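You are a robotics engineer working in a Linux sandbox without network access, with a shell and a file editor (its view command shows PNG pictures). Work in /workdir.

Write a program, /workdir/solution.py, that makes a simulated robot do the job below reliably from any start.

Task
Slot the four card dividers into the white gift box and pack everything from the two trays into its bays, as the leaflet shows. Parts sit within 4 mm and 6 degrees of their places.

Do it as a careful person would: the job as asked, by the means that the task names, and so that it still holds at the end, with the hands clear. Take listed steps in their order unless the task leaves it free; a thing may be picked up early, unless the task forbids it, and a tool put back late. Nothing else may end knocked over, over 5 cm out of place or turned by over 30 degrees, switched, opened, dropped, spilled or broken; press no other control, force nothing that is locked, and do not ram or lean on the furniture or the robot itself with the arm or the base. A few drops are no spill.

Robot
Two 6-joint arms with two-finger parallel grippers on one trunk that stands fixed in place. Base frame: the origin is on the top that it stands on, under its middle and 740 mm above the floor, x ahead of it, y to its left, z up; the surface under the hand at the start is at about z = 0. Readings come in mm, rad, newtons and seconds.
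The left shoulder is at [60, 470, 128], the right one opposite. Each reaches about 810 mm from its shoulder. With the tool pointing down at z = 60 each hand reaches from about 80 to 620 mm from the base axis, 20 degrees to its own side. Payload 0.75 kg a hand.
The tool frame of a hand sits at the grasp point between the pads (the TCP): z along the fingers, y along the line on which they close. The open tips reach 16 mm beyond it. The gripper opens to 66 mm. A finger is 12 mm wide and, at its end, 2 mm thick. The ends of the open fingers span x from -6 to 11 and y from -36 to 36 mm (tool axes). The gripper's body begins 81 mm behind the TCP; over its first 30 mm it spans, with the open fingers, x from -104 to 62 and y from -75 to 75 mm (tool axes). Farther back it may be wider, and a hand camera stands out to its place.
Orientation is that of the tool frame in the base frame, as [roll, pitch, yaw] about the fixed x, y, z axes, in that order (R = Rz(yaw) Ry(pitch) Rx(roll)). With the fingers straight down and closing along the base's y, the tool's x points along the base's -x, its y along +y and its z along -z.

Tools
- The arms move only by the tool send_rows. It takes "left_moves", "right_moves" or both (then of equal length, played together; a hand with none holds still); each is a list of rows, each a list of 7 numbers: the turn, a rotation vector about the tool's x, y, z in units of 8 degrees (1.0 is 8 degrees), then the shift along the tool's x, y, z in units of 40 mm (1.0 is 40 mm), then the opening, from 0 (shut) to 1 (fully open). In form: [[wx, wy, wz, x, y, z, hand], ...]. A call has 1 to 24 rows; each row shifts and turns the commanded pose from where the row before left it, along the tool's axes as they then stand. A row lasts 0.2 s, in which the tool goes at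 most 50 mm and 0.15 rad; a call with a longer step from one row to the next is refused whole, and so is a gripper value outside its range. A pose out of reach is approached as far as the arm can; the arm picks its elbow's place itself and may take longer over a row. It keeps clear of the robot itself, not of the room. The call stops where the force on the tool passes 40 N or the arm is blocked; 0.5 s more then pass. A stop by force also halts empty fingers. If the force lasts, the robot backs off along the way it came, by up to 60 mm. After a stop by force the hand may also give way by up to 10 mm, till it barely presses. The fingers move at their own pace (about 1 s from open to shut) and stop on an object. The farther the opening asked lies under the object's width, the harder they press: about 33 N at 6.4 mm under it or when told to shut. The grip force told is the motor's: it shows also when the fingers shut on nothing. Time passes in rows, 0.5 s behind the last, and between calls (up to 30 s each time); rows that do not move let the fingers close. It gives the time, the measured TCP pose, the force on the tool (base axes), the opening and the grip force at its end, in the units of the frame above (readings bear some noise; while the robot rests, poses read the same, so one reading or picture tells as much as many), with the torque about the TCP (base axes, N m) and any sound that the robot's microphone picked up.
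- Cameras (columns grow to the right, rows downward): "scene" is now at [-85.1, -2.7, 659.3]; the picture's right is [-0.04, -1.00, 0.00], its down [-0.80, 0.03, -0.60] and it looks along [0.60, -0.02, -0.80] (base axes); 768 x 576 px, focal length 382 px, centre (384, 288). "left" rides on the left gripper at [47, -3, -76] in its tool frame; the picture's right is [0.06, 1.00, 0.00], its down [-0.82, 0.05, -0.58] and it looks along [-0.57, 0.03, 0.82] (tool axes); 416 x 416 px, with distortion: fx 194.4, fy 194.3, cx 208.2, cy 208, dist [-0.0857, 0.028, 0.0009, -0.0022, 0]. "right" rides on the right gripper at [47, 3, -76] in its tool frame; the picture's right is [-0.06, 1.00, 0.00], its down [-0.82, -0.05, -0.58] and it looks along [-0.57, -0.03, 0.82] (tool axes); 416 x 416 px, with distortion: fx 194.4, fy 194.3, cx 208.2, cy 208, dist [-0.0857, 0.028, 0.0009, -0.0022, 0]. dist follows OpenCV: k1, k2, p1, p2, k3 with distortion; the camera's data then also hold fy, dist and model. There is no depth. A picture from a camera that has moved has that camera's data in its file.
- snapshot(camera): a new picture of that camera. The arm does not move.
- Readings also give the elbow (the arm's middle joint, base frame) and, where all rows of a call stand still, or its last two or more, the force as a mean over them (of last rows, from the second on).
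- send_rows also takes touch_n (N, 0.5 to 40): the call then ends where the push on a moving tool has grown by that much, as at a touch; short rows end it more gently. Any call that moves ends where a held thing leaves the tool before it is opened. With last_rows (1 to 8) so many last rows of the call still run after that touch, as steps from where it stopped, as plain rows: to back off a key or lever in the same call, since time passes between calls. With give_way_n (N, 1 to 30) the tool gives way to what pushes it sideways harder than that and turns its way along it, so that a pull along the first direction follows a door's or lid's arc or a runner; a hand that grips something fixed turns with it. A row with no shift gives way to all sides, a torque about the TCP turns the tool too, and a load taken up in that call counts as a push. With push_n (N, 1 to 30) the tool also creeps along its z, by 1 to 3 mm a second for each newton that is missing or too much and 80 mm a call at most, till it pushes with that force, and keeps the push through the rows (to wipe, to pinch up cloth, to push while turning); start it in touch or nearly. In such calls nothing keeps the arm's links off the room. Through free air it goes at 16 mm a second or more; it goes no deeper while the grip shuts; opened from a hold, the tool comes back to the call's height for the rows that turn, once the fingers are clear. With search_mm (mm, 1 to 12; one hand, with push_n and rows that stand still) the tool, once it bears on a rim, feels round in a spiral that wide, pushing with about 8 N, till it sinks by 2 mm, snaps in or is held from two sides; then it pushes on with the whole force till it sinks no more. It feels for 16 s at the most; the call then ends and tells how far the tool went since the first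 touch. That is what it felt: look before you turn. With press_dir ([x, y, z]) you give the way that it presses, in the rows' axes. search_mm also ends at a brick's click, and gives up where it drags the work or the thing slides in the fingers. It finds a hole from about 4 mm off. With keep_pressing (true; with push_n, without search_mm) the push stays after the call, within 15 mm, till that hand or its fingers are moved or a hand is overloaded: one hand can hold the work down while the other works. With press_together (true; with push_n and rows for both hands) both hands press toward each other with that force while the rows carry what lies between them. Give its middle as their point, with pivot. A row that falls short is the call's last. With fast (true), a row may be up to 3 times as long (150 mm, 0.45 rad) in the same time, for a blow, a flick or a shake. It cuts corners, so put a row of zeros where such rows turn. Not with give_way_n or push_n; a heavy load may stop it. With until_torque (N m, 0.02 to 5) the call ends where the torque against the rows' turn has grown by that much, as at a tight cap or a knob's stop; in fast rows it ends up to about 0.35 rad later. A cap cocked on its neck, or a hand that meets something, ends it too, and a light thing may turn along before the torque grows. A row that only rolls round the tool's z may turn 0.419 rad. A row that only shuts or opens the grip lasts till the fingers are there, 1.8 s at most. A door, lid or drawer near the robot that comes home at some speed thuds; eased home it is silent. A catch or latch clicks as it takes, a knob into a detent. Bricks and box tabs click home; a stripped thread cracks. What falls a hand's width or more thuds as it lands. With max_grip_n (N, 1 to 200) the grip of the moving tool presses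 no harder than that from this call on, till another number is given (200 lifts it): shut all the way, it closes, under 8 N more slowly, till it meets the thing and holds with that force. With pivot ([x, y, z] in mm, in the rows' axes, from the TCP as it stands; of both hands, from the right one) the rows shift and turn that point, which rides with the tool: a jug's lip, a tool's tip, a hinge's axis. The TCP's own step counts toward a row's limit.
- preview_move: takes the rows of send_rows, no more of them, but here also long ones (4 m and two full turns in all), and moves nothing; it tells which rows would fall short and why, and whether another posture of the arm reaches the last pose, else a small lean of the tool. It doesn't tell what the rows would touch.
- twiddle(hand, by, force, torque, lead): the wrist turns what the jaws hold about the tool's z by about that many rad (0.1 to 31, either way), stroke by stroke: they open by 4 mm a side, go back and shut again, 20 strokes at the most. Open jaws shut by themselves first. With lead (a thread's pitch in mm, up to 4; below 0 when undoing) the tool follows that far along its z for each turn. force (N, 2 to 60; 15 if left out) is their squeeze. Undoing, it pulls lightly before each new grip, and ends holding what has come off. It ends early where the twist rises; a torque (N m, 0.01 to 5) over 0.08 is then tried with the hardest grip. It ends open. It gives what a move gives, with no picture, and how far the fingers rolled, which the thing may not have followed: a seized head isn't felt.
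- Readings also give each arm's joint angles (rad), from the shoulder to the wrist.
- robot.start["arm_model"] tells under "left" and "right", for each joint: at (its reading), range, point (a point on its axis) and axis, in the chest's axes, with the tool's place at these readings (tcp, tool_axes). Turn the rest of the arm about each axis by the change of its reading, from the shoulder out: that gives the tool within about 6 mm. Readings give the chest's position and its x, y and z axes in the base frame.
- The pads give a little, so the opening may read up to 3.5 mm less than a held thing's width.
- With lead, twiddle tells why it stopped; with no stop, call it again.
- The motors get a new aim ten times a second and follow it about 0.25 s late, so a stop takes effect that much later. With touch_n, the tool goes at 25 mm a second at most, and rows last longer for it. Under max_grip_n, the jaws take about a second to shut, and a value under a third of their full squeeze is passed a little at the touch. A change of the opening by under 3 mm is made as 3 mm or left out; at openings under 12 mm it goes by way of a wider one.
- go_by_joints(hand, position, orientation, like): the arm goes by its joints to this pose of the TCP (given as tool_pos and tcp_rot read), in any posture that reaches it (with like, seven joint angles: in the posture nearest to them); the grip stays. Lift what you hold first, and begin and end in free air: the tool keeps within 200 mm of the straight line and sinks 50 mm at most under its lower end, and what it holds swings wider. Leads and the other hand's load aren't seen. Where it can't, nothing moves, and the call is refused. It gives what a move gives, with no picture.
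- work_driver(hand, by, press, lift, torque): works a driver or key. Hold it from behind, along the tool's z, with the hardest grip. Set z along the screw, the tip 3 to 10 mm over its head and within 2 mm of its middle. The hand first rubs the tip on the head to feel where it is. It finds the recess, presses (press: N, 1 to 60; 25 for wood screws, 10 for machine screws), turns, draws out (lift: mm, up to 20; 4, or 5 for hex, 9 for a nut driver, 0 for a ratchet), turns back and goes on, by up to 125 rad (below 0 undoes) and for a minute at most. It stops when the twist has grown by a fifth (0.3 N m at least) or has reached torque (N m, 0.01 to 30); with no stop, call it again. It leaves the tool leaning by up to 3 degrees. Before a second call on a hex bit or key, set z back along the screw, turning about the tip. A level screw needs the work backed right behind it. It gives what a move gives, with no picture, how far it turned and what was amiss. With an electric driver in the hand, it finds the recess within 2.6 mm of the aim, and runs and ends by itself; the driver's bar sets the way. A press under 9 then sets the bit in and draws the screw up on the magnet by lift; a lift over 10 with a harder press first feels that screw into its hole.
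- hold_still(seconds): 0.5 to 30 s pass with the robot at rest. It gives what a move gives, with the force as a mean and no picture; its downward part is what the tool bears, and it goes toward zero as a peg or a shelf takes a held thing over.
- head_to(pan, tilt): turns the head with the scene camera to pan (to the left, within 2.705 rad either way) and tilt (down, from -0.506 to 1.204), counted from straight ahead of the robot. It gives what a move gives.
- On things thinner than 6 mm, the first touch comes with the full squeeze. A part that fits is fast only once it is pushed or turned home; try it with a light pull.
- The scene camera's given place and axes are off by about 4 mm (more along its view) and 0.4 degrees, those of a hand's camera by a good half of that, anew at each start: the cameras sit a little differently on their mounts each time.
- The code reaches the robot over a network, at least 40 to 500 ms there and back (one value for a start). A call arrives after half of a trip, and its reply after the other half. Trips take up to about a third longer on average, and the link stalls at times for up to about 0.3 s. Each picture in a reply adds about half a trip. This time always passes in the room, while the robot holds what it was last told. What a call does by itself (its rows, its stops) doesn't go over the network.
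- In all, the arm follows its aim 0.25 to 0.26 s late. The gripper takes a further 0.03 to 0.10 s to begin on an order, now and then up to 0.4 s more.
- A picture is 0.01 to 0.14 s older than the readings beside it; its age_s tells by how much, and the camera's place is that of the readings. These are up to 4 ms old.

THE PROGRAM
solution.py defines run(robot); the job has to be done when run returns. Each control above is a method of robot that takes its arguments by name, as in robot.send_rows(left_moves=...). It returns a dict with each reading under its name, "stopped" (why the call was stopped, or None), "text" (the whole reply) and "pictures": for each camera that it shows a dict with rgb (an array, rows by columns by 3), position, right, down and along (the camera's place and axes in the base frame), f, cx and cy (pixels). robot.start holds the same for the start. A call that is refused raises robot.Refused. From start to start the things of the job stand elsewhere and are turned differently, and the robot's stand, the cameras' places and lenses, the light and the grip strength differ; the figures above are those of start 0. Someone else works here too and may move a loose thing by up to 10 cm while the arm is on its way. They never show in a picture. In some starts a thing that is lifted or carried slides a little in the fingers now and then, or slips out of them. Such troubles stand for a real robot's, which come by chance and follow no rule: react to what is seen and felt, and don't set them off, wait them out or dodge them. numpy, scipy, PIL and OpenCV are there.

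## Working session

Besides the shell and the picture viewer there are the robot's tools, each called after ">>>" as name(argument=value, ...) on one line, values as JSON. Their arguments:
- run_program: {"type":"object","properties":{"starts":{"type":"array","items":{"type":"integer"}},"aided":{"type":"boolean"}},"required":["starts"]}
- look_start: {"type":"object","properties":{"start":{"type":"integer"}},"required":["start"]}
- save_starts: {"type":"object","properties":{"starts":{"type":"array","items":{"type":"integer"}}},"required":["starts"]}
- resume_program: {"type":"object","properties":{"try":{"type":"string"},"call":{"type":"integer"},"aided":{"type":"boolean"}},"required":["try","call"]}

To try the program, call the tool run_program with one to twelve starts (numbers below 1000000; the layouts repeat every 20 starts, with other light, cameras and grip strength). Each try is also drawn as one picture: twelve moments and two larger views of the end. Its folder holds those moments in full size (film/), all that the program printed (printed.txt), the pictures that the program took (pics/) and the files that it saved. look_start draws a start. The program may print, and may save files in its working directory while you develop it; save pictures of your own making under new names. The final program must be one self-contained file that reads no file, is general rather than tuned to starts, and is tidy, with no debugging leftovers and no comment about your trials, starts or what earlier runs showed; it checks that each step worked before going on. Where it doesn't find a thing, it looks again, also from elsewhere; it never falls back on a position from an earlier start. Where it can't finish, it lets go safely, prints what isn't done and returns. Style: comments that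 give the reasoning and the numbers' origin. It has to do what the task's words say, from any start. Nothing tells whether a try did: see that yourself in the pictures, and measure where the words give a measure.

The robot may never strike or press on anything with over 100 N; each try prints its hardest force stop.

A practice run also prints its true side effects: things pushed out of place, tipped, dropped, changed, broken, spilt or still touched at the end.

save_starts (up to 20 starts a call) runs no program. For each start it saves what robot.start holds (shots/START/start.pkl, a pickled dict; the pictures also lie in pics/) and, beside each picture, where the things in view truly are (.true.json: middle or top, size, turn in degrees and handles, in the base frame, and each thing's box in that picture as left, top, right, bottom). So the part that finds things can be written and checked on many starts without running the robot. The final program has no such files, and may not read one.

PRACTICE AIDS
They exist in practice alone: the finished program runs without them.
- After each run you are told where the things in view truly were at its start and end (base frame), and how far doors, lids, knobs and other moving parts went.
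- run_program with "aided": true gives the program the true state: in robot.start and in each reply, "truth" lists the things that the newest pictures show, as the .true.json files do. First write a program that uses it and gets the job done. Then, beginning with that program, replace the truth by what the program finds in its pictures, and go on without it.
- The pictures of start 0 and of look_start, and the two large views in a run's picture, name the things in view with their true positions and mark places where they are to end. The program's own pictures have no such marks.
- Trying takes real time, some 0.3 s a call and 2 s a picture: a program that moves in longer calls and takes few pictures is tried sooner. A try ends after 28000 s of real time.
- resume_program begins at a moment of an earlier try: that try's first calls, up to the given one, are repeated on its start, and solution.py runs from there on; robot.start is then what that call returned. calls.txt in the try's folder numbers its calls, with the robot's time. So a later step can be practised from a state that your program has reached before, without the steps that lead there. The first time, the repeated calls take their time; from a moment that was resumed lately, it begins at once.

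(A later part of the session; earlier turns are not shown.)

```bash
cd /workdir && cat src/c_things.py src/d_arm.py src/e_find.py
```

```text
# ----------------------------------------------------------------------------
# The kit. Sizes are measured from close pictures. Each frame has its origin in the middle of
# the thing's underside, with the axes it has in the packed box: x to the back, y to the left.
# ----------------------------------------------------------------------------
WHITE, BOARD, CARD, BLACK = (235, 230, 220), (255, 246, 230), (215, 185, 140), (45, 43, 40)
BOX_X, BOX_Y, RIM, WALL, FLOOR = 95.0, 129.5, 62.0, 2.5, 4.0
SLOTS_Y, SLOT_X = (81.3, 34.3, -56.8), -27.5  # the middles between the pairs of guide ribs
CARD_TOP = FLOOR + 36
TRAY_FLOOR = 4.0


def box_shape():
    x, y = BOX_X - WALL, BOX_Y - WALL
    solids = [block((-x, x), (-y, y), (0, FLOOR), (205, 198, 185), spacing=20)]
    for s in (-1, 1):
        solids += [block((s * x, s * BOX_X), (-BOX_Y, BOX_Y), (0, RIM), BOARD),
                   block((-BOX_X, BOX_X), (s * y, s * BOX_Y), (0, RIM), BOARD)]
        for k in (-1, 1):
            solids += [block((s * x, s * (x - 3)), (slot + 2.4 * k, slot + 4.8 * k), (FLOOR, CARD_TOP), WHITE)
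                       for slot in SLOTS_Y]
            solids.append(block((SLOT_X + 2.4 * k, SLOT_X + 4.8 * k), (s * y, s * (y - 3)), (FLOOR, CARD_TOP), WHITE))
    return Shape(solids)


def tray_shape():
    solids = [block((-139, 139), (-139, 139), (0, TRAY_FLOOR), (98, 88, 78), spacing=20)]
    for s in (-1, 1):
        solids += [block((s * 133.2, s * 140), (-137, 137), (0, 11), (92, 64, 45), 2, 4),
                   block((-137, 137), (s * 133.2, s * 140), (0, 11), (92, 64, 45), 2, 4)]
    return Shape(solids)


def short_divider_shape():
    """It has a notch from above, with a flared mouth, where the long divider crosses."""
    solids = [block((-91.3, 91.3), (-1.5, 1.5), (0, 18), CARD)]
    for s in (-1, 1):
        side = [(s * 91.3, 1), (s * 91.3, 36), (SLOT_X + s * 2.2, 1), (SLOT_X + s * 2.2, 33), (SLOT_X + s * 3.9, 36)]
        solids.append(Solid([(x, y, z) for x, z in side for y in (-1.5, 1.5)], CARD))
    return Shape(solids)


def long_divider_shape():
    """It has three slits from below."""
    ends = [126] + [slot + s * 2.2 for slot in SLOTS_Y for s in (1, -1)] + [-126]
    return Shape([block((-1.5, 1.5), (-126, 126), (18, 36), CARD)]
                 + [block((-1.5, 1.5), ends[i:i + 2], (0, 35), CARD) for i in (0, 2, 4, 6)])


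def tube_shape():
    """As it lies: on its shoulder and its crimp, the axis sloping by 4.7 degrees."""
    lying = pose(z=10.3, pitch=4.7)
    cap = [(x, u, v) for x in (-56, -38) for u, v in ring(11.5, 11.5)]
    body = [(-36, u, v) for u, v in ring(12.3, 12.3)] + list(itertools.product([56], (-19.5, 19.5), (-0.4, 0.4)))
    return Shape([Solid(apply(lying, cap), BLACK), Solid(apply(lying, body), WHITE)])


def cable_shape():
    """An oval coil of twelve pieces, with a black strap across it."""
    section = [(0, 3), (0, 14), (0.8, 16), (2.5, 16.7), (4.3, 16), (5.1, 14), (5.1, 3), (2.5, 1)]
    turns = np.arange(13) * np.pi / 6
    coil = [Solid([((27.5 - d) * np.cos(u), (19 - d) * np.sin(u), z) for u in turns[i:i + 2] for d, z in section],
                  (205, 198, 180)) for i in range(12)]
    return Shape(coil + [Solid([(x, u, 9 + v) for x in (-4.1, 4.1) for u, v in ring(20, 9, 12)], BLACK)])


def brick(length, width, height, colour, round_off=0.0):
    return block((-length / 2, length / 2), (-width / 2, width / 2), (0, height), colour, round_off)


def towel_shape():
    towel = brick(108, 40.6, 18, (255, 250, 240), 4)
    band = [(x, y * 1.01, z * 1.01) for x in (-12, 12) for _, y, z in towel.points]
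    return Shape([towel, Solid(band, (210, 168, 110))])


SHAPES = {
    'box': box_shape(),
    'tray': tray_shape(),
    'short divider': short_divider_shape(),
    'long divider': long_divider_shape(),
    'tube': tube_shape(),
    'charger': Shape([brick(48, 33, 24, WHITE, 2.5)]),
    # The insert's two holes are drawn as dark discs.
    'insert': Shape([brick(54, 66, 30, (215, 188, 140))]
                    + [turned([(15.5, 29), (15.5, 30.1)], (95, 75, 50), y) for y in (-16.1, 16.1)]),
    'dental kit': Shape([brick(112, 27, 16.5, (88, 150, 130))]),
    'comb': Shape([brick(112, 27, 16.5, (215, 135, 150))]),
    'cotton buds': Shape([brick(112, 27, 16.5, (130, 165, 75))]),
    'cable': cable_shape(),
    'tea': Shape([brick(54, 38, 30, (220, 195, 50))]),
    'towel': towel_shape(),
    'battery': Shape([brick(100, 28, 64, (58, 95, 172), 3.5),
                      block((-42, 42), (-14.05, -13), (6, 56), (175, 178, 175), spacing=100)]),  # its label
    'bottle': Shape([turned([(14.3, 0), (14.3, 56.5), (10, 66)], (145, 82, 40)), turned([(10, 66), (10, 84)], BLACK),
                     turned([(14.4, 9), (14.4, 43.5)], (230, 200, 150))], is_round=True),
}


# ----------------------------------------------------------------------------
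# The arms
# ----------------------------------------------------------------------------
OPEN = 66.0
TIP = 16.0                           # the fingertips lie this far beyond the TCP
DOWN = np.diag([-1.0, 1.0, -1.0, 1.0])  # the tool pointing down, closing along y
JOINTS = [0, 1, 3, 4, 5, 6]          # the third of the seven readings is no joint on this arm


def finger_shape(side, swell=0.0):
    """One finger, measured from its pad. It is a wedge: 10 mm wide and sharp at the tip."""
    def level(z, x0, x1, y0, y1):
        return [(x, side * y, z) for x in (x0 - swell, x1 + swell) for y in (y0 - swell / 2, y1 + swell)]
    tip, waist = level(TIP + swell, -1.3, 8.9, 0.5, 0.8), level(-25, -16, 16.8, 4.1, 19.9)
    return Shape([Solid(tip + waist),
                  Solid(waist + level(-38, -22, 27, 5, 25) + level(-57, -28, 27, 6, 26) + level(-78, -18, 18, 6, 26),
                        spacing=6)])


def finger_bulk(side):
    """The room that a finger needs, measured by pushing it against an edge at several depths."""
    levels = ((TIP, -6, 10, 1.8), (-34, -20, 21, 19.5), (-57, -28, 27, 26), (-78, -18, 18, 26))
    return Shape([Solid([(x, side * y, z) for z, x0, x1, thick in levels for x in (x0, x1) for y in (0, thick)])])


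FINGERS = {side: finger_shape(side) for side in (-1, 1)}
FINGER_BULKS = {side: finger_bulk(side) for side in (-1, 1)}
FINGER_BLINDS = {side: finger_shape(side, 1.2) for side in (-1, 1)}  # what they hide, with a margin
# The gripper's body, the wrist, and the housing that stands out on the side away from the camera.
PALM = Shape([block((-36, 36), (-77, 77), (-114, -76), spacing=8), block((-34, 34), (-34, 34), (-230, -114), spacing=8),
              block((-106, -30), (-30, 30), (-165, -81), spacing=8)])
LENS = Shape([block((30, 63), (-18, 18), (-92, -68), spacing=8)])
LINK = Shape([block((-45, 45), (-45, 45), (-30, 336), spacing=40)])  # the upper arm and the forearm, 306 and 300 mm


def hand_bodies(T, opening, fingers=FINGER_BULKS):
    return [(fingers[s], T @ pose(y=s * opening / 2)) for s in (-1, 1)] + [(PALM, T), (LENS, T)]


def link_between(a, b):
    T = np.eye(4)
    T[:3, 2], T[:3, 3] = unit(b - a), a
    T[:3, 0] = unit(np.cross(T[:3, 2], (0.01, 0.01, 1)))
    T[:3, 1] = np.cross(T[:3, 2], T[:3, 0])
    return LINK, T


def glide(A, B, share):
    """A tool pose between two. Turning by yaw keeps the wrist off the end of its range."""
    a, b = (Rotation.from_matrix((T @ DOWN)[:3, :3]).as_euler('xyz', degrees=True) for T in (A, B))
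    roll, pitch, yaw = a + share * (b - a)
    return pose(*(A[:3, 3] + share * (B[:3, 3] - A[:3, 3])), yaw, pitch, roll) @ DOWN


class Arm:
    """An arm's geometry, where it truly is, and how it trails its command.

    `error` is what the pictures have taught: the offsets of the six joint readings, then a step
    each for the arm's foot, for the camera's mount, and for what is left over near this posture.
    """

    def __init__(self, side, start, at):
        self.side, self.sign, self.at = side, 1 if side == 'left' else -1, at
        model, chest = start['arm_model'][side], np.array(start['chest position'], float)
        self.zero = np.array(model['at'])[JOINTS]
        self.limits = np.array(model['range'])[JOINTS]
        self.points = np.array(model['point'])[JOINTS] + chest
        self.axes = unit(np.array(model['axis'])[JOINTS])
        self.tool = pose(*(model['tcp'] + chest))
        self.tool[:3, :3] = Rotation.from_matrix(np.array(model['tool_axes']).T).as_matrix()
        self.foot = pose(*self.points[0, :2])
        self.error = np.zeros(24)
        self.read(start)
        self.mount = inv(self.reading) @ View(start['pictures'][side]).T
        self.aim, self.opening = self.q.copy(), OPEN
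        # Friction: a joint trails its command by `sag`, plus or minus `stick` by the way it last went
        # (`heading`, -1 to 1). In rad, measured with small steps. The shoulder carries the arm's weight.
        self.sag = np.array([0, -22, -4.5, 0, -1.5, 0]) / 1000
        self.stick = np.array([2.5, 20, 7.5, 2.5, 3, 3]) / 1000
        self.heading = np.zeros(6)

    def read(self, reply):
        self.reading = pose(*reply[self.side + '_tool_pos'], *np.array(reply[self.side + '_tcp_rot'])[::-1] / DEG)
        # The pose is read more finely than the joints, so they are worked back from it.
        self.q = self.solve(self.reading, np.array(reply[self.side + '_joint angles'])[JOINTS])
        self.width, self.squeeze = reply[self.side + '_gripper_width'], reply[self.side + '_gripper_force']
        self.pose = self.true(self.q)

    def chain(self, q):
        """The tool's pose, and a point on each joint's axis and its direction."""
        T, points, axes = np.eye(4), [], []
        for point, axis, angle in zip(self.points, self.axes, q - self.zero):
            points.append(apply(T, point))
            axes.append(T[:3, :3] @ axis)
            link = twist(np.r_[0, 0, 0, axis * angle])
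            link[:3, 3] = point - link[:3, :3] @ point
            T = T @ link
        return T @ self.tool, np.array(points), np.array(axes)

    def jacobian(self, q):
        """The tool's pose and its step, in its own axes, for a turn of each joint."""
        T, points, axes = self.chain(q)
        return T, np.c_[np.cross(axes, T[:3, 3] - points) @ T[:3, :3], axes @ T[:3, :3]].T

    def solve(self, target, q):
        """The joint angles for a pose by the arm's model, from a guess; None if there are none."""
        for _ in range(25):
            T, J = self.jacobian(q)
            change = np.linalg.solve(J, step_of(inv(T) @ target))
            q = q + change * min(1, 0.4 / (np.abs(change).max() + 1e-12))
            if np.abs(change).max() < 2e-5:
                return q
        return None

    def stand(self):
        return self.foot @ twist(self.error[6:12]) @ inv(self.foot)

    def true(self, q):
        return self.stand() @ self.chain(q + self.error[:6])[0] @ twist(self.error[18:])

    def camera(self):
        return self.pose @ self.mount @ twist(self.error[12:18])

    def nominal(self, T):
        return inv(self.stand()) @ T @ inv(twist(self.error[18:]))

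    def stretch(self, T):
        """How far the wrist is from the shoulder for a true pose. The arm is straight at 606 mm."""
        wrist = apply(self.nominal(T) @ inv(self.tool), self.points[4])
        return np.linalg.norm(wrist - self.points[1])

    def joints_for(self, T, guess=None):
        """The joint readings at which the tool is truly at a pose; None if it can't get there."""
        if self.stretch(T) > 596:
            return None
        q = self.solve(self.nominal(T), (self.q if guess is None else guess) + self.error[:6])
        if q is None:
            return None
        q = q - self.error[:6]
        return q if ((q > self.limits[:, 0] + 0.07) & (q < self.limits[:, 1] - 0.07)).all() else None

    def bodies(self, fingers=FINGER_BULKS):
        points = apply(self.stand(), self.chain(self.q + self.error[:6])[1])
        return (hand_bodies(self.pose, self.width, fingers)
                + [link_between(points[1], points[2]), link_between(points[2], points[4])])

    def aims_along(self, waypoints, pace):
        """Joint commands, one a row, that lead through true poses in spite of the friction."""
        aims, q, here = [], self.q, self.pose
        for there in waypoints:
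            distance, angle = apart(here, there)
            count = int(np.ceil(max(distance / pace, angle / (pace / 5.5), 1e-6)))
            # Longer stretches start and end gently.
            shares = np.arange(1, count + 1) / count if count < 3 else np.r_[np.arange(count) + 0.5, count] / count
            for share in shares:
                goal = self.joints_for(glide(here, there, share), q)
                if goal is None:
                    raise Trouble('the %s arm cannot reach %s' % (self.side, there[:3, 3].round()))
                # A joint that has only a little way to go gets only a part of its friction made up for.
                turn = np.clip((goal - q) / (0.002, 0.002, 0.003, 0.004, 0.004, 0.004), -1, 1)
                self.heading += np.abs(turn) * (np.sign(turn) - self.heading)
                aims.append(goal + self.sag + self.stick * self.heading)
                q = goal
            here = there
        return aims

    def rows_for(self, aims):
        """Each command as a step from the one before, split where it is too long for one row."""
        rows = []
        for aim in aims:
            A, B = self.chain(self.aim)[0], self.chain(aim)[0]
            distance, angle = apart(A, B)
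            count = int(np.ceil(max(distance / 49, angle / 8.4, 1e-6)))
            poses = [between(A, B, k / count) for k in range(count + 1)]
            rows += [step_of(inv(a) @ b) for a, b in zip(poses, poses[1:])]
            self.aim = aim
        return [[*(step[3:] / (8 * DEG)), *(step[:3] / 40)] for step in rows]

    def learn_lag(self):
        """After a free move, take in a part of the lag that was not foreseen; much of it is chance."""
        news = np.clip(self.aim - self.q - self.sag - self.stick * self.heading, -0.012, 0.012)
        share = np.array([0, 0.5, 0, 0, 0, 0]) * np.abs(self.heading)
        self.sag += 0.4 * (1 - share) * news
        self.stick += 0.4 * share * news * np.sign(self.heading)


# ----------------------------------------------------------------------------
# Finding a thing in a picture
# ----------------------------------------------------------------------------
def likeness(seen, colour):
    """How well colours match (0 to 1), from their logs. Shade and blur may darken and dull one."""
    bright = (seen - colour).mean(-1)
    seen, colour = seen - seen.mean(-1, keepdims=True), colour - colour.mean(-1, keepdims=True)
    vivid = np.clip((seen * colour).sum(-1) / ((colour ** 2).sum(-1) + 1e-6), 0.55, 1.25)
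    hue = ((seen - vivid[..., None] * colour) ** 2).sum(-1)
    return np.exp(-0.5 * (hue / 0.2 ** 2 + (bright / np.where(bright > 0, 0.4, 0.55)) ** 2))


def agreement(view, outline, fit, number):
    """The share of a body's outline that is there, less if it has the wrong colour."""
    own = outline.owners == number
    colour = likeness(outline.seen(view)[own], outline.colours[own]).mean()
    return fit[outline.body == number].mean() * min(1.0, colour / 0.65)


def search(view, shape, T, half, turns, cell, count):
    """The likeliest poses of a shape, shifted from T by up to `half` and turned by any of `turns`.

    A pose scores where the shape's colour lies just inside its outline and not just outside.
    Seen on level planes, a shift of the shape is a shift of the picture, which makes that quick.
    """
    n, pad = int(half / cell), int((1.3 * shape.radius + 12) / cell)
    grid = np.arange(-n - pad, n + pad + 1) * cell
    plane = np.stack(np.meshgrid(grid + T[0, 3], grid + T[1, 3], [0.0], indexing='ij'), -1)[:, :, 0]
    logs, maps, best, best_turn = {}, {}, np.zeros((2 * n + 1,) * 2, np.float32), np.zeros((2 * n + 1,) * 2)
    for turn in turns:
        body = [(shape, shifted(pose(yaw=turn) @ shifted(T, -T[:3, 3]), T[:3, 3]))]
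        spacing = shape.radius * view.f[0] / np.linalg.norm(view.T[:3, 3] - T[:3, 3]) / 9
        outline = Outline(view, body, [0], spacing)
        points = outline.points(body)
        points[:, 2] = np.round(points[:, 2] / (3 * cell)) * 3 * cell
        uv = view.project(points)
        to_plane = np.linalg.inv(np.stack([view.project(points + axis) - uv for axis in np.eye(3)[:2]], 2))
        sides = [points[:, :2] - T[:2, 3] + np.einsum('nij,nj->ni', to_plane, outline.uv - uv + k * outline.normal)
                 for k in (-1.4, 1.4)]
        sides = np.clip(np.round(np.array(sides) / cell).astype(int) + pad, 0, 2 * pad)
        total, full = np.zeros_like(best), 1e-6
        for side, i in zip(*np.nonzero(outline.owners == 0)):
            colour, height = outline.colours[side, i], points[i, 2]
            key = (height, *np.round(colour / 0.3))
            if height not in logs:
                logs[height] = np.log(sample(view.smooth, view.project(plane + (0, 0, height)))) - view.tint
            if key not in maps:
                maps[key] = likeness(logs[height], colour).astype(np.float32)
            (a, b), (c, d) = sides[side, i], sides[1 - side, i]
            total += maps[key][a:a + 2 * n + 1, b:b + 2 * n + 1] - maps[key][c:c + 2 * n + 1, d:d + 2 * n + 1]
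            full += 1 if outline.owners[1 - side, i] else 1 - likeness(outline.colours[1 - side, i], colour)
        best_turn[total / full > best] = turn
        best = np.maximum(best, total / full)
    peaks = np.argwhere((best == cv2.dilate(best, np.ones((5, 5)))) & (best > 0))
    peaks = peaks[np.argsort(-best[peaks[:, 0], peaks[:, 1]])[:count]]
    return [(best[i, j], shifted(pose(yaw=best_turn[i, j]) @ shifted(T, -T[:3, 3]),
                                 T[:3, 3] + ((i - n) * cell, (j - n) * cell, 0))) for i, j in peaks]


def snap(view, shape, T, others, doubt, reach=4.0):
    """Pull one shape onto the picture's edges. Gives its pose, the share of its visible outline
    that is there (and in the right colour), and the number of points on that outline."""
    first, information = T, np.linalg.inv(doubt)
    for r in (reach, 2.5):
        bodies = [(shape, T)] + others
        outline = Outline(view, bodies, [0], 2.0)
        if len(outline.uv) < 8:
            return T, 0.0, 0
        design = outline.motion(view, bodies)[0]
        step, _, fit = settle(design, *outline.find_edges(view, r), information, step_of(inv(T) @ first),
                              np.maximum(0.7, r * np.array([0.5, 0.35, 0.25])))
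        T = T @ twist(step)
    outline.motion(view, [(shape, T)] + others)
    return T, agreement(view, outline, fit, 0), len(fit)
```

```bash
cd /workdir && cat src/f_world.py src/g_rig.py
```

```text
# ----------------------------------------------------------------------------
# What is believed about the arms, the cameras and the things: one Kalman filter
# ----------------------------------------------------------------------------
class Thing:
    """`local` is its pose on its holder: an arm, the box, or None for the room."""

    def __init__(self, kind, T, at):
        self.kind, self.shape, self.at = kind, SHAPES[kind], at
        self.holder, self.local = None, T
        self.match, self.points = 1.0, 0  # how the last picture agreed, and on how many points
        self.lost = False

    @property
    def pose(self):
        return self.local if self.holder is None else self.holder.pose @ self.local

    @property
    def body(self):
        return self.shape, self.pose


SLACK = spread(0.6, 0.2)                    # what joint offsets leave unexplained of a hand's pose
STANDING = spread((5, 5, 0.2), (0.15, 0.15, 3))  # a thing that was just found on a level surface
HEAD = 48                                   # the scene camera's place in the state, after the arms'


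class World:
    def __init__(self, start):
        self.arms = [Arm('left', start, 0), Arm('right', start, 24)]
        self.head = View(start['pictures']['scene']).T
        self.things, self.tints = [], {}
        # The wrist joints carry most of the 2 to 6 degrees by which a hand is misread.
        arm = block_diag(np.diag((np.array([1.2, 1.2, 1.2, 4, 2.5, 3.5]) * DEG) ** 2),
                         spread(4, 0.8), spread(2.5, 0.25), SLACK)
        self.doubt = block_diag(arm, arm, spread((4, 4, 7), 0.45))
        for arm in self.arms:
            # All the same, the fingertips lie within some millimetres of their reading.
            self.learn(self.sway(arm)[:3], np.zeros(3), 7.0 ** 2 * np.eye(3))

    def add(self, kind, T):
        self.things.append(Thing(kind, T, len(self.doubt)))
        self.doubt = block_diag(self.doubt, STANDING)
        return self.things[-1]

    def of_kind(self, kind):
        return [thing for thing in self.things if thing.kind == kind]

    def bodies(self, *without):
        return [thing.body for thing in self.things if thing not in without and not thing.lost]

    def block(self, at):
        return np.eye(6, len(self.doubt), at)

    def sway(self, part):
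        """The step of an arm's tool or of a thing, in its own axes, for a step of the state."""
        if part is None:
            return np.zeros((6, len(self.doubt)))
        if isinstance(part, Thing):
            return self.block(part.at) + adjoint(inv(part.local)) @ self.sway(part.holder)
        return (part.jacobian(part.q + part.error[:6])[1] @ self.block(part.at)
                + adjoint(inv(part.pose) @ part.foot) @ self.block(part.at + 6) + self.block(part.at + 18))

    def camera(self, arm):
        """The pose and the sway of an arm's camera, or of the scene camera for None."""
        if arm is None:
            return self.head, self.block(HEAD)
        return arm.camera(), adjoint(inv(arm.mount)) @ self.sway(arm) + self.block(arm.at + 12)

    def shift(self, step):
        for arm in self.arms:
            arm.error += step[arm.at:arm.at + 24]
            arm.pose = arm.true(arm.q)
        self.head = self.head @ twist(step[HEAD:HEAD + 6])
        for thing in self.things:
            thing.local = thing.local @ twist(step[thing.at:thing.at + 6])

    def learn(self, design, news, noise):
        gain = np.linalg.solve(design @ self.doubt @ design.T + noise, design @ self.doubt).T
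        self.shift(gain @ news)
        self.doubt -= gain @ design @ self.doubt
        self.doubt = (self.doubt + self.doubt.T) / 2

    def loosen(self, at, doubt, keep=1.0):
        """Add doubt to six numbers of the state, and keep only a share of what was known of them."""
        self.doubt[at:at + 6] *= keep
        self.doubt[:, at:at + 6] *= keep
        self.doubt[at:at + 6, at:at + 6] += doubt

    def moved(self, arm, before):
        """An arm's slack belongs to a posture; it fades over about 150 mm or 40 degrees."""
        distance, angle = apart(before, arm.pose)
        keep = np.exp(-distance / 150 - angle / 40)
        self.loosen(arm.at + 18, (1 - keep ** 2) * SLACK, keep)
        arm.error[18:] *= keep
        arm.pose = arm.true(arm.q)

    def hand_over(self, thing, holder):
        """From now on the thing rides with another holder."""
        change, sway, T = np.eye(len(self.doubt)), self.sway(thing), thing.pose
        thing.holder, thing.local = holder, T if holder is None else inv(holder.pose) @ T
        change[thing.at:thing.at + 6] = sway - adjoint(inv(thing.local)) @ self.sway(holder)
        self.doubt = change @ self.doubt @ change.T

    def put(self, thing, holder, local, doubt):
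        """Believe a thing to be somewhere new, whatever was believed before."""
        thing.holder, thing.local, thing.lost = holder, local, False
        self.loosen(thing.at, doubt, 0.0)

    def view(self, picture, arm):
        view = View(picture)
        view.T, view.tint = self.camera(arm)[0], self.tints.get(arm, np.zeros(3))
        return view

    def blinds(self):
        return [body for arm in self.arms for body in arm.bodies(FINGER_BLINDS)]

    def rough_step(self, view, arm):
        """Where a camera's pose is much in doubt, try many poses and close in on the best ones."""
        bodies = self.bodies() + self.blinds()
        outline = Outline(view, bodies, range(len(self.bodies())), 9.0)
        points = apply(inv(view.T), outline.points(bodies))
        sway = self.camera(arm)[1]
        doubt = sway @ self.doubt @ sway.T + spread(3, 0.2)
        random, mean, cloud = np.random.default_rng(0), np.zeros(6), 1.5 * doubt
        for blur, count in ((4.0, 4000), (3.0, 1000), (2.0, 600), (1.3, 600)):
            log = np.log(cv2.GaussianBlur(view.smooth, (0, 0), blur / 2))
            steps = random.multivariate_normal(mean, cloud, count)
            turns = Rotation.from_rotvec(steps[:, 3:]).as_matrix()
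            uv = view.pixel((points - steps[:, None, :3]) @ turns)
            change = sample(log, uv + blur * outline.normal) - sample(log, uv - blur * outline.normal)
            score = np.clip((change * outline.change).sum(2) / np.maximum(outline.contrast, 0.3), -0.6, 0.6)
            score = (score * view.sees(uv)).mean(1) - 0.001 * (steps @ np.linalg.inv(doubt) * steps).sum(1)
            best = steps[np.argsort(-score)[:12]]
            mean, cloud = best[:4].mean(0), 1.5 * np.cov(best.T) + 0.03 * cloud
        return self.doubt @ sway.T @ np.linalg.solve(doubt, mean)

    def look(self, picture, arm, rough=False):
        """Fit all that is believed to the edges in one picture, and note how each thing agrees."""
        things = [thing for thing in self.things if not thing.lost]
        for thing in things:
            # No shape is exact, so many pictures must not add up to certainty.
            self.loosen(thing.at, spread((0.1, 0.1, 0.02), (0.02, 0.02, 0.05)))
        self.loosen(HEAD if arm is None else arm.at + 18, spread(0.1, 0.03))
        view, information, back = self.view(picture, arm), np.linalg.inv(self.doubt), np.zeros(len(self.doubt))
        if rough:
            back = -self.rough_step(view, arm)
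            self.shift(-back)
        for thing in self.things:
            thing.match, thing.points = 0.0, 0
        for limit in (9, 6, 4, 3) if rough else (12, 6, 3):
            view.T, camera_sway = self.camera(arm)
            bodies = self.bodies() + self.blinds()
            outline = Outline(view, bodies, range(len(things)))
            if len(outline.uv) < 10:
                return view
            of_body, of_camera = outline.motion(view, bodies)
            design = of_camera @ camera_sway
            for number, thing in enumerate(things):
                design[outline.body == number] += of_body[outline.body == number] @ self.sway(thing)
            reach = np.clip(1.5 + 2.5 * np.sqrt((design @ self.doubt * design).sum(1)), 2, limit)
            widths = [np.maximum(0.7, reach * share) for share in (0.5, 0.4, 0.3, 0.22)]
            step, normal, fit = settle(design, *outline.find_edges(view, reach), information, back, widths)
            self.shift(step)
            back -= step
        doubt = np.linalg.inv(normal)
        self.doubt = (doubt + doubt.T) / 2
        view.T, view.outline, view.fit = self.camera(arm)[0], outline, fit
        outline.motion(view, self.bodies() + self.blinds())
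        light = outline.colours.min(2) > np.log(60)
        if light.any():
            view.tint = view.tint + 0.7 * np.median((outline.seen(view) - outline.colours)[light], axis=0)
            self.tints[arm] = view.tint
        for number in np.unique(outline.body):
            things[number].match = agreement(view, outline, fit, number)
            things[number].points = (outline.body == number).sum()
        return view

    def align_fingers(self, picture, arm):
        """The open fingers' tips show how the camera sits on the hand."""
        at, view = arm.at + 12, View(picture)
        information, step = np.linalg.inv(spread(2.5, 0.25)), np.zeros(6)
        fingers = hand_bodies(pose(z=1000), OPEN, FINGERS)[:2]
        for reach in (12, 6, 3):
            view.T = pose(z=1000) @ arm.mount @ twist(step)
            outline = Outline(view, fingers, [0, 1], 1.5)
            outline.keep((outline.local[:, 2] > -20) & (outline.owners < 0).any(0))
            more, normal, fit = settle(outline.motion(view, fingers)[1], *outline.find_edges(view, reach),
                                       information, -step, np.maximum(0.7, reach * np.array([0.5, 0.35, 0.25])))
            step += more
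        if fit.mean() > 0.5:
            self.learn(self.block(at)[:3], (step - arm.error[12:18])[:3], np.linalg.inv(normal)[:3, :3] + 0.1 * np.eye(3))
        return step, fit.mean()


# ----------------------------------------------------------------------------
# Moving and looking
# ----------------------------------------------------------------------------
FINGERTIPS = np.array([(x, y, TIP) for x in (-6, 9) for y in (-15, 15)], float)
CLEAR = 118.0  # the height at which things travel: 30 mm over the bottles, the tallest things here


class Rig:
    def __init__(self, robot):
        self.robot, self.world = robot, World(robot.start)
        self.arms = self.world.arms

    def other(self, arm):
        return self.arms[arm is self.arms[0]]

    def held(self, arm):
        return next((thing for thing in self.world.things if thing.holder is arm), None)

    def read(self, reply):
        for arm in self.arms:
            before = arm.pose
            arm.read(reply)
            self.world.moved(arm, before)

    def anchor(self, arm):
        """Rows go on from the last command, which a stop leaves unknown. This gives a known one."""
        T = raised(arm.reading, 6)
        self.read(self.robot.go_by_joints(hand=arm.side, position=T[:3, 3].tolist(),
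                                          orientation=Rotation.from_matrix(T[:3, :3]).as_euler('xyz').tolist(),
                                          like=np.insert(arm.q, 2, 0).tolist()))
        arm.aim = arm.solve(T, arm.q)
        arm.heading[:] = 0

    def send(self, arm, rows, **options):
        rows = [[*map(float, row), arm.opening / OPEN] for row in rows]
        for first in range(0, len(rows), 24):
            reply = self.robot.send_rows(**{arm.side + '_moves': rows[first:first + 24]}, **options)
            self.read(reply)
            if reply['stopped']:
                self.anchor(arm)
                raise Trouble('the %s arm was stopped: %s' % (arm.side, reply['stopped']))

    def move(self, arm, waypoints, pace=40.0):
        """Through true poses, at a pace in mm a row. Still rows at the end let the joints come to rest."""
        self.send(arm, arm.rows_for(arm.aims_along(waypoints, pace)) + [[0] * 6] * 2)
        arm.learn_lag()

    def miss(self, arm, T):
        """The offsets from their goal of the held thing's corners, or else of the fingertips."""
        thing = self.held(arm)
        points = FINGERTIPS if thing is None else apply(thing.local, thing.shape.corners)
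        return apply(arm.pose, points) - apply(T, points)

    def creep(self, arm, T, step=6.0):
        """Go to a pose in short steps, correcting on the way. Tells whether it got there.

        Corrections that ride on a steady descent hold the line to about 0.4 mm. The hand is soft,
        so a step that falls well short has met something, and presses with a few newtons only.
        """
        for _ in range(int(abs(arm.pose[2, 3] - T[2, 3]) / step) + 4):
            left = arm.pose[2, 3] - T[2, 3]
            height = left * (1 - 1 / np.ceil(left / step - 0.2)) if left > step else 0.0
            self.move(arm, [raised(T, height)], pace=step / 2.5)
            short = arm.pose[2, 3] - T[2, 3] - height
            if short > 3.5:
                return False
            if height == 0 and short < 1.0:
                return True
        return False

    def fingers(self, arm, opening, force=None):
        arm.opening = min(opening, OPEN)
        self.send(arm, [[0] * 6] * 2, **({} if force is None else {'max_grip_n': force}))

    def lowest(self, arm, T):
        """The height of the lowest point of a hand and its load at a pose."""
        thing = self.held(arm)
        points = FINGERTIPS if thing is None else np.r_[FINGERTIPS, apply(thing.local, thing.shape.corners)]
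        return apply(T, points)[:, 2].min()

    def travel(self, arm, T):
        """Up, across at a clear height, and down to a pose."""
        ends = [raised(X, max(0.0, CLEAR - self.lowest(arm, X))) for X in (arm.pose, T)]
        self.move(arm, [within_reach(arm, X) for X in ends] + [T])

    def park(self, arm):
        """Beside its tray, where the hand hides nothing from the scene camera."""
        T = pose(300, arm.sign * 500, 230) @ DOWN
        if apart(arm.pose, T)[0] > 30:
            self.travel(arm, T)

    def picture(self, arm):
        name = 'scene' if arm is None else arm.side
        return self.robot.snapshot(camera=name)['pictures'][name]

    def look(self, arm, rough=False):
        return self.world.look(self.picture(arm), arm, rough)


def within_reach(arm, T):
    """A pose, drawn in toward the shoulder as far as needed."""
    inward = unit(np.r_[arm.points[1, :2] - T[:2, 3], 0])
    while arm.stretch(T) > 588 and np.linalg.norm(arm.points[1, :2] - T[:2, 3]) > 100:
        T = shifted(T, 3 * inward)
    return T
```

```bash
cd /workdir && cat src/h_survey.py src/i_plan.py src/j_skills.py
```

```text
# ----------------------------------------------------------------------------
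# Taking stock
# ----------------------------------------------------------------------------
# How many there are of each small thing, and how it is turned on its tray.
KIT = {'tube': (2, 0), 'charger': (2, 0), 'insert': (1, 0), 'dental kit': (1, 0), 'comb': (1, 0),
       'cotton buds': (1, 0), 'cable': (1, 90), 'tea': (1, 90), 'towel': (2, 0), 'battery': (2, 0), 'bottle': (2, 0)}
# The dividers stand in a rack, 32 mm apart. One looks like the next, so they are sought together.
RACK = [('long divider', pose())] + [('short divider', pose(-32.3 * k, yaw=-90)) for k in (1, 2, 3)]
RACK_SHAPE = Shape([Solid(apply(T, solid.points), CARD) for kind, T in RACK for solid in SHAPES[kind].solids])


def level(world, T):
    """The height of the surface under a place: a tray's floor, the box's, or the table."""
    for kind, height in (('tray', TRAY_FLOOR), ('box', FLOOR)):
        for thing in world.of_kind(kind):
            if (np.abs(apply(inv(thing.pose), T[:3, 3])[:2]) < thing.shape.high[:2]).all():
                return height
    return 0.0


def sightings(world, view, shape, T, half, turn, count):
    """Scored poses of a shape within `half` mm and `turn` degrees of T, the best first."""
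    step = 360.0 if shape.is_round else min(12.0, 200 / shape.radius)
    turns = np.arange(-int(turn / step), int(turn / step) + 1) * step
    others, found = world.bodies() + world.blinds(), []
    for score, X in search(view, shape, T, half, turns, 4 if shape.radius > 160 else 2, count):
        X[2, 3] = level(world, X) if shape.radius < 160 else 0.0
        X, match, points = snap(view, shape, X, others, spread((4, 4, 0.1), (0.1, 0.1, 3)))
        if match > 0.45 and points > 20:
            found.append((match + 0.5 * score, X))
    return sorted(found, key=lambda item: -item[0])


def is_free(world, shape, T):
    """Two things can't stand in one place. Rough poses may overlap a little."""
    middle = apply(T, shape.middle)
    for thing in world.things:
        if thing.kind in ('tray', 'box') or thing.lost:
            continue
        inside = (np.abs(apply(inv(thing.pose), middle) - thing.shape.middle) < (thing.shape.high - thing.shape.low) / 2 + 3)
        if inside.all() or gap([(shape, T)], [thing.body], 0.0) < -4:
            return False
    return True


def find_furniture(world, picture):
    """The box in the middle and a tray on either side of it."""
    view = world.view(picture, None)
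    for kind, y in (('box', -40), ('tray', 290), ('tray', -350)):
        if not any(abs(thing.pose[1, 3] - y) < 160 for thing in world.of_kind(kind)):
            for _, T in sightings(world, view, SHAPES[kind], pose(330, y), 160, 25, 3)[:1]:
                world.add(kind, T)
    world.look(picture, None)


def missing(world):
    wanted = dict({kind: count for kind, (count, _) in KIT.items()}, **{'long divider': 1, 'box': 1, 'tray': 2})
    return [kind for kind, count in wanted.items() if len(world.of_kind(kind)) < count]


def find_kit(world, picture, arm, half, turn):
    """Look for all that is missing on and around the trays. The surest sighting takes its place first."""
    view, found = world.view(picture, arm), []
    for tray in world.of_kind('tray'):
        if not view.sees(view.project(tray.pose[:3, 3])):
            continue
        floor = pose(*tray.pose[:2, 3], TRAY_FLOOR, yaw_of(tray.pose))
        for kind in missing(world):
            if kind == 'long divider':
                found += [(score + 0.2, kind, T) for score, T in sightings(world, view, RACK_SHAPE, floor, half, turn, 4)]
            elif kind in KIT:
                count, yaw = KIT[kind]
                found += [(score, kind, T) for score, T in
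                          sightings(world, view, SHAPES[kind], floor @ pose(yaw=yaw), half, turn, count + 3)]
    for score, kind, T in sorted(found, key=lambda item: -item[0]):
        parts = RACK if kind == 'long divider' else [(kind, pose())]
        if score > 0.7 and kind in missing(world) and all(is_free(world, SHAPES[k], T @ X) for k, X in parts):
            for k, X in parts:
                world.add(k, T @ X).score = score
    world.look(picture, arm)


def viewpoint(arm, target, yaw, pitch, distance, roll=0.0):
    """A tool pose from which the hand's camera has a target in the open part of its picture."""
    T = pose(0, 0, 0, yaw, pitch, roll) @ DOWN
    camera = T @ arm.mount
    ray = camera[:3, :3] @ unit(np.array([0, -0.3, 1]))
    return within_reach(arm, shifted(T, target - distance * ray - camera[:3, 3]))


def calibrate(rig, arm):
    """Pictures of the known things from different postures teach the arm's errors."""
    world = rig.world
    box = world.of_kind('box')[0].pose[:3, 3]
    tray = max((thing.pose[:3, 3] for thing in world.of_kind('tray')), key=lambda place: arm.sign * place[1])
    agreed = 0
    for share, yaw, pitch, roll, distance in ((0.3, -20, 0, 0, 330), (0, 20, -15, 0, 270), (0, -80, 0, 0, 270),
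                                              (1, -80, -25, 0, 290), (1, -35, -10, -15, 270), (1, 0, -15, 0, 260)):
        rig.travel(arm, viewpoint(arm, tray + share * (box - tray), arm.sign * yaw, pitch, distance, arm.sign * roll))
        picture = rig.picture(arm)
        if agreed < 3:
            world.align_fingers(picture, arm)
        agreed += world.look(picture, arm, rough=agreed < 2).fit.mean() > 0.6
    if agreed < 4:
        raise Trouble("the %s hand's pictures do not agree with the scene" % arm.side)


def take_stock(rig):
    """Find everything, first with the scene camera and then, for what is missing, from the hands."""
    world = rig.world
    for arm in rig.arms:
        rig.anchor(arm)
        rig.park(arm)
    for turn in (12, 45):
        if missing(world):
            picture = rig.picture(None)
            find_furniture(world, picture)
            find_kit(world, picture, None, 140, turn)
    if 'box' in missing(world) or 'tray' in missing(world):
        raise Trouble('the box and both trays were not found')
    for arm in rig.arms:
        calibrate(rig, arm)
        rig.park(arm)
    rig.look(None)


# ----------------------------------------------------------------------------
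# Choosing a hand and a grip
# ----------------------------------------------------------------------------
class Grip:
    """How a kind of thing is held: where the fingertips go, how wide it is there, and the squeeze.

    The tips go only as deep as a safe hold needs, because the bays leave them little room.
    """

    def __init__(self, spots, height, width, force, yaws=(0, 180)):
        self.spots, self.height, self.width, self.force, self.yaws = spots, height, width, force, yaws

    def poses(self):
        """Tool poses in the thing's frame, each with a cost. Leaning the tool adds reach."""
        for (rank, spot), yaw, pitch in itertools.product(enumerate(self.spots), self.yaws, (0, -8, -16, -24, 8, 16)):
            yield rank + abs(pitch) / 12, pose(*spot, self.height, yaw) @ pose(pitch=pitch) @ DOWN @ pose(z=-TIP)


CARTON_GRIP = Grip([(0, 0), (-12, 0)], 9, 27, 8)
GRIPS = {
    'short divider': Grip([(0, 0), (-12, 0)], 20, 3, 200),
    'long divider': Grip([(0, 0), (0, 14), (0, 56)], 20, 3, 200, (90, -90)),
    'tube': Grip([(-24, 0)], 7.5, 23.5, 10),
    'charger': Grip([(0, 0)], 16, 33, 15),
    'insert': Grip([(0, 0)], 16, 3, 15),  # by the web between its holes: it is too wide for the hand
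    'dental kit': CARTON_GRIP, 'comb': CARTON_GRIP, 'cotton buds': CARTON_GRIP,
    'cable': Grip([(0, 0)], 6, 38, 10),
    'tea': Grip([(0, 0)], 21, 38, 8),
    'towel': Grip([(0, 0), (-12, 0)], 8, 41, 8),
    'battery': Grip([(0, 0)], 48, 28, 30),
    'bottle': Grip([(0, 0)], 68, 20, 25, range(0, 360, 30)),
}
LET_GO = 4.0  # the fingers open this much wider than a thing to let go of it
SNUG = ('short divider', 'long divider', 'insert', 'bottle')  # these have about 1 mm of play in their places


def room(world, thing, T, opening):
    """The gap between a hand at a pose and all but the thing that it handles."""
    return gap(hand_bodies(T, opening), world.bodies(thing), 6.0)


def reaches(arm, T, rise):
    """Whether a hand gets to a pose and to one above it, with a margin and its wrist unwound."""
    return (abs(yaw_of(T @ DOWN)) < 115 and all(arm.stretch(X) < 584 for X in (T, raised(T, rise)))
            and all(arm.joints_for(X) is not None for X in (T, raised(T, rise))))


def release_height(world, thing, T, most):
    """How far above a pose the hand has to stay for its fingers to be clear; None if over `most`."""
    def clear(height):
        return room(world, thing, raised(T, height), GRIPS[thing.kind].width + LET_GO) > 0.3

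    low, high = 0.0, most
    if not clear(high):
        return None
    if clear(low):
        return low
    while high - low > 1:
        middle = (low + high) / 2
        low, high = (low, middle) if clear(middle) else (middle, high)
    return high


def tippings(thing):
    """A thing's poses when tipped up about an edge of its underside, the slightest first, with a cost."""
    shape, options = thing.shape, []
    # Half of the angle at which the thing would topple, and no more than the slope of a finger's back.
    most = np.minimum(20, np.arctan2(shape.high[:2], shape.middle[2]) / DEG / 2) * (thing.kind not in SNUG)
    for roll, pitch in itertools.product(range(-20, 21, 4), range(-15, 16, 5)):
        if abs(pitch) <= most[0] and abs(roll) <= most[1]:
            edge = pose(np.sign(pitch) * shape.high[0], -np.sign(roll) * shape.high[1])
            X = edge @ pose(pitch=pitch, roll=roll) @ inv(edge)
            X = raised(X, shape.low[2] - apply(X, shape.corners)[:, 2].min())
            options.append(((apply(X, shape.middle)[2] - shape.middle[2]) / 2 + (abs(roll) + abs(pitch)) / 8, X))
    return sorted(options, key=lambda item: item[0])


def landing(world, arm, thing, G, T, limit=50.0):
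    """The pose, relative to its place T, in which a thing held at G is best let go, and a cost.

    The fingers are wedges, too thick for the gaps beside most things. Leaning away from a wall
    makes room for them, and a thing that already rests on one edge sinks flat without wandering.
    The cost is the free fall that remains, in mm, and a little for the tipping.
    """
    others, best = world.bodies(thing), (limit, None)
    for cost, X in tippings(thing):
        tool = T @ X @ G
        # A thing that falls while tipped lands on a corner, so there the fall counts for more.
        weight = 1 + cost / 10
        height = release_height(world, thing, tool, (best[0] - cost) / weight) if cost < best[0] - 1 else None
        if height is not None and reaches(arm, raised(tool, height), RIM + 8 - height) and (tilt_of(X) < 1 or all(
                gap([(thing.shape, raised(T @ X, height + more))], others, 1.0) > 0.5 for more in (1, 12, 24, 36))):
            best = cost + weight * height, raised(X, height)
    return best


def best_grip(world, thing, start, goal):
    """The cheapest way to take a thing from one pose to another: (cost, arm, tool pose on the thing)."""
    grip, best = GRIPS[thing.kind], None
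    for cost, G in sorted(grip.poses(), key=lambda item: item[0]):
        for arm in world.arms:
            total = (cost + abs(yaw_of(goal @ G @ DOWN)) / 200
                     + sum(max(0, arm.stretch(T @ G) - 540) for T in (start, goal)) / 40)
            if ((not best or total < best[0]) and reaches(arm, start @ G, 50) and reaches(arm, goal @ G, RIM + 8)
                    and room(world, thing, start @ G, grip.width + 6) > 1):
                fall, X = landing(world, arm, thing, G, goal, 4 * (best[0] - total) if best else 50)
                if X is not None:
                    best = total + fall / 4, arm, G
    return best


def stopovers(world, thing):
    """Where one hand can leave a thing for the other: a divider in a free slot, the rest on the table."""
    box = world.of_kind('box')[0].pose
    if thing.kind == 'short divider':
        places = [box @ pose(0, y, FLOOR) for y in SLOTS_Y]
    else:
        places = [pose(x, y, 0, yaw) for x in (125, 95) for y in (0, 90, -90) for yaw in (0, 90)]
    return [T for T in places if gap([(thing.shape, raised(T, 1))], world.bodies(thing), 30) > (
        0.3 if thing.kind == 'short divider' else 20)]


def route(world, thing, goal):
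    """The next leg of a thing's way: (arm, tool pose on the thing, where it is put down)."""
    direct = best_grip(world, thing, thing.pose, goal)
    if direct:
        return direct[1], direct[2], goal
    legs = [(best_grip(world, thing, thing.pose, T), best_grip(world, thing, T, goal), T)
            for T in stopovers(world, thing)]
    legs = [leg for leg in legs if leg[0] and leg[1]]
    if not legs:
        raise Trouble('no hand can take the %s to its place' % thing.kind)
    first, _, T = min(legs, key=lambda leg: leg[0][0] + leg[1][0])
    return first[1], first[2], T


# ----------------------------------------------------------------------------
# Taking and putting
# ----------------------------------------------------------------------------



def loosen_in_hand(world, thing, along, turn):
    """A held thing can only slide and swivel in the plane of the pads."""
    to_thing = adjoint(inv(thing.local))
    world.loosen(thing.at, to_thing @ spread((along, 0.05, along), (0.05, turn, 0.05)) @ to_thing.T)


def check_hold(rig, arm, thing):
    width = GRIPS[thing.kind].width
    if not max(width - 6, 0.6) < arm.width < width + 4:
        raise Trouble('the %s is not in the hand (opening %.1f mm)' % (thing.kind, arm.width))


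def take(rig, arm, thing, G):
    world, grip = rig.world, GRIPS[thing.kind]
    if arm.opening < OPEN:
        rig.fingers(arm, OPEN)
    rig.travel(arm, raised(thing.pose @ G, 50))
    rig.look(arm)
    if thing.match < 0.28:
        raise Trouble('the %s is not where it was' % thing.kind)
    opening = next((grip.width + extra for extra in (24, 18, 12) if grip.width + extra <= OPEN
                    and room(world, thing, thing.pose @ G, grip.width + extra) > 2), grip.width + 6)
    above = thing.shape.high[2] - grip.height + 6
    rig.move(arm, [raised(thing.pose @ G, above)], pace=15)
    rig.look(arm)
    rig.fingers(arm, min(opening, grip.width + 10) if thing.kind == 'insert' else opening)
    if not rig.creep(arm, thing.pose @ G, 8):
        raise Trouble('the fingers met something above the %s' % thing.kind)
    log('pregrip', st6(inv(thing.pose @ G) @ arm.pose))
    rig.fingers(arm, 0, grip.force)
    log('gripped', thing.kind, arm.width, arm.squeeze, st6(inv(thing.pose @ G) @ arm.pose))
    check_hold(rig, arm, thing)
    # The pads centre the thing and turn it parallel to them; along them it stays as it lay.
    world.hand_over(thing, arm)
    to_thing = adjoint(inv(thing.local))
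    world.loosen(thing.at, to_thing @ spread((0.3, 3, 0.3), (2, 0.3, 3)) @ to_thing.T)
    squared = [1, 3, 5]
    world.learn((adjoint(thing.local) @ world.block(thing.at))[squared], -step_of(thing.local @ G)[squared],
                spread(0.3, (0.4, 0, 0.3) if thing.kind.endswith('divider') else 1.0)[squared][:, squared])
    start = arm.pose
    rig.move(arm, [raised(start, 15)], pace=4)
    rig.move(arm, [raised(start, 50)], pace=15)
    log('lifted', arm.width, arm.squeeze)
    check_hold(rig, arm, thing)


def watch_point(rig, arm, thing, T):
    """The pose of the free hand from which it sees most of a thing that the other holds at T."""
    world, free = rig.world, rig.other(arm)
    working = hand_bodies(T, arm.width) + hand_bodies(raised(T, 60), arm.width)
    bodies = [(thing.shape, T @ thing.local)] + world.bodies(thing) + working[:4]
    view, best = View(rig.robot.start['pictures'][free.side]), (0, None)
    for yaw, pitch in itertools.product((30, 60, 90), (-25, -45)):
        for distance in range(220, 460, 30):
            X = viewpoint(free, apply(T @ thing.local, thing.shape.middle), -free.sign * yaw, pitch, distance)
            hand = hand_bodies(X, OPEN)
            if reaches(free, X, 0) and rig.lowest(free, X) > 105 and gap(hand, working, 30) >= 30:
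                view.T = X @ free.mount
                best = max(best, (len(Outline(view, bodies + hand, [0]).uv), X), key=lambda item: item[0])
                break
    return best[1]


def put(rig, arm, thing, holder, place):
    """Lower the held thing to a place on a holder (the box, or None for the table) and let go."""
    world, grip = rig.world, GRIPS[thing.kind]

    def goal():
        return place if holder is None else holder.pose @ place

    def tool(height):
        return raised(goal() @ release @ inv(thing.local), height)

    def inspect(label):
        for camera in cameras:
            rig.look(camera)
        log(label, 'match %.2f/%d' % (thing.match, thing.points), 'off', st6(inv(goal() @ release) @ thing.pose), 'inhand', st6(thing.local @ rig.G))

    cameras = [arm]
    release = landing(world, arm, thing, inv(thing.local), goal(), 70)[1]
    if release is None:
        raise Trouble('there is no room for the %s' % thing.kind)
    fall = apply(release, thing.shape.corners)[:, 2].min()
    over = RIM + 10 - place[2, 3] - fall if holder else 25
    log('release', st6(release), 'fall %.1f' % fall)
    rig.travel(arm, tool(over))
    check_hold(rig, arm, thing)
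    if thing.kind in SNUG and holder:
        X = watch_point(rig, arm, thing, tool(over / 2))
        if X is not None:
            rig.travel(rig.other(arm), X)
            cameras.append(rig.other(arm))
    loosen_in_hand(world, thing, 1.0, 1.0)
    inspect('over')
    if thing.kind in SNUG and holder:
        for height in {'short divider': (61, 51, 39, 30), 'long divider': (61, 51, 39, 30, 21, 12),
                       'insert': (61, 51, 39, 30), 'bottle': (44, 33, 24)}[thing.kind]:
            ok = rig.creep(arm, tool(height), 5)
            loosen_in_hand(world, thing, 0.2, 0.7)
            inspect('gate %d %s' % (height, ok))
    else:
        for height in (max(40 - fall - place[2, 3] + FLOOR, 22), 11) if holder else (11,):
            ok = rig.creep(arm, tool(height), 10)
            inspect('near %d %s' % (height, ok))
    ok = rig.creep(arm, tool(0.5), 6)
    log('down', ok, st6(inv(goal() @ release) @ thing.pose), arm.width)
    rig.fingers(arm, arm.width + LET_GO + 1.5)
    world.put(thing, holder, place, spread((0.7, 0.7, 1.5), (0.7, 0.7, 0.4)) if thing.kind in SNUG and holder else spread((2.5, 2.5, 0.5), (1, 1, 2.5)))
    start = arm.pose
    rig.move(arm, [raised(start, 20)], pace=5)
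    rig.move(arm, [within_reach(arm, raised(start, max(45, RIM + 35 - rig.lowest(arm, start))))], pace=20)
    rig.fingers(arm, OPEN)
    release = np.eye(4)
    inspect('placed')
    if len(cameras) > 1:
        rig.park(cameras[1])


def bring(rig, thing, place):
    world, box = rig.world, rig.world.of_kind('box')[0]
    for _ in range(3):
        arm, G, T = route(world, thing, box.pose @ place)
        log('== ', thing.kind, arm.side, 'to', T[:3, 3], 'grip', G[:3, 3], Rotation.from_matrix((G @ DOWN)[:3, :3]).as_euler('xyz', degrees=True))
        rig.G = G
        rig.park(rig.other(arm))
        take(rig, arm, thing, G)
        if T[2, 3] > 1 and level(world, T) == FLOOR:
            put(rig, arm, thing, box, inv(box.pose) @ T)
        else:
            put(rig, arm, thing, None, T)
        if apart(thing.pose, box.pose @ place)[0] < 20:
            return


BACK, FRONT = 33.25, -60.75           # the middles of the bays behind and before the long divider
BAYS = (104.9, 57.8, -11.25, -92.65)  # and from left to right
# The leaflet's steps in their order. Within a step, what stands by a wall goes first.
PACKING = [
    ('short divider', 0, SLOTS_Y[2], 0), ('short divider', 0, SLOTS_Y[1], 0), ('short divider', 0, SLOTS_Y[0], 0),
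    ('long divider', SLOT_X, 0, 0),
    ('tube', BACK - 0.8, BAYS[0], 0), ('tube', BACK - 0.8, BAYS[1], 0),
    ('charger', FRONT, BAYS[0], 0), ('charger', FRONT, BAYS[1], 0), ('insert', FRONT, BAYS[3], 0),
    ('dental kit', BACK - 1.2, BAYS[2] + 29, 0), ('cotton buds', BACK - 1.2, BAYS[2] - 29, 0), ('comb', BACK, BAYS[2], 0),
    ('cable', FRONT, BAYS[2] + 21.25, 0), ('tea', FRONT, BAYS[2] - 21.25, 0),
    ('towel', BACK, BAYS[2] + 21, 16.5), ('towel', BACK, BAYS[2] - 21, 16.5),
    ('battery', BACK, BAYS[3] - 15.5, 0), ('battery', BACK, BAYS[3] + 16.5, 0),
    ('bottle', FRONT, BAYS[3] - 16.1, 0), ('bottle', FRONT, BAYS[3] + 16.1, 0),
]
```

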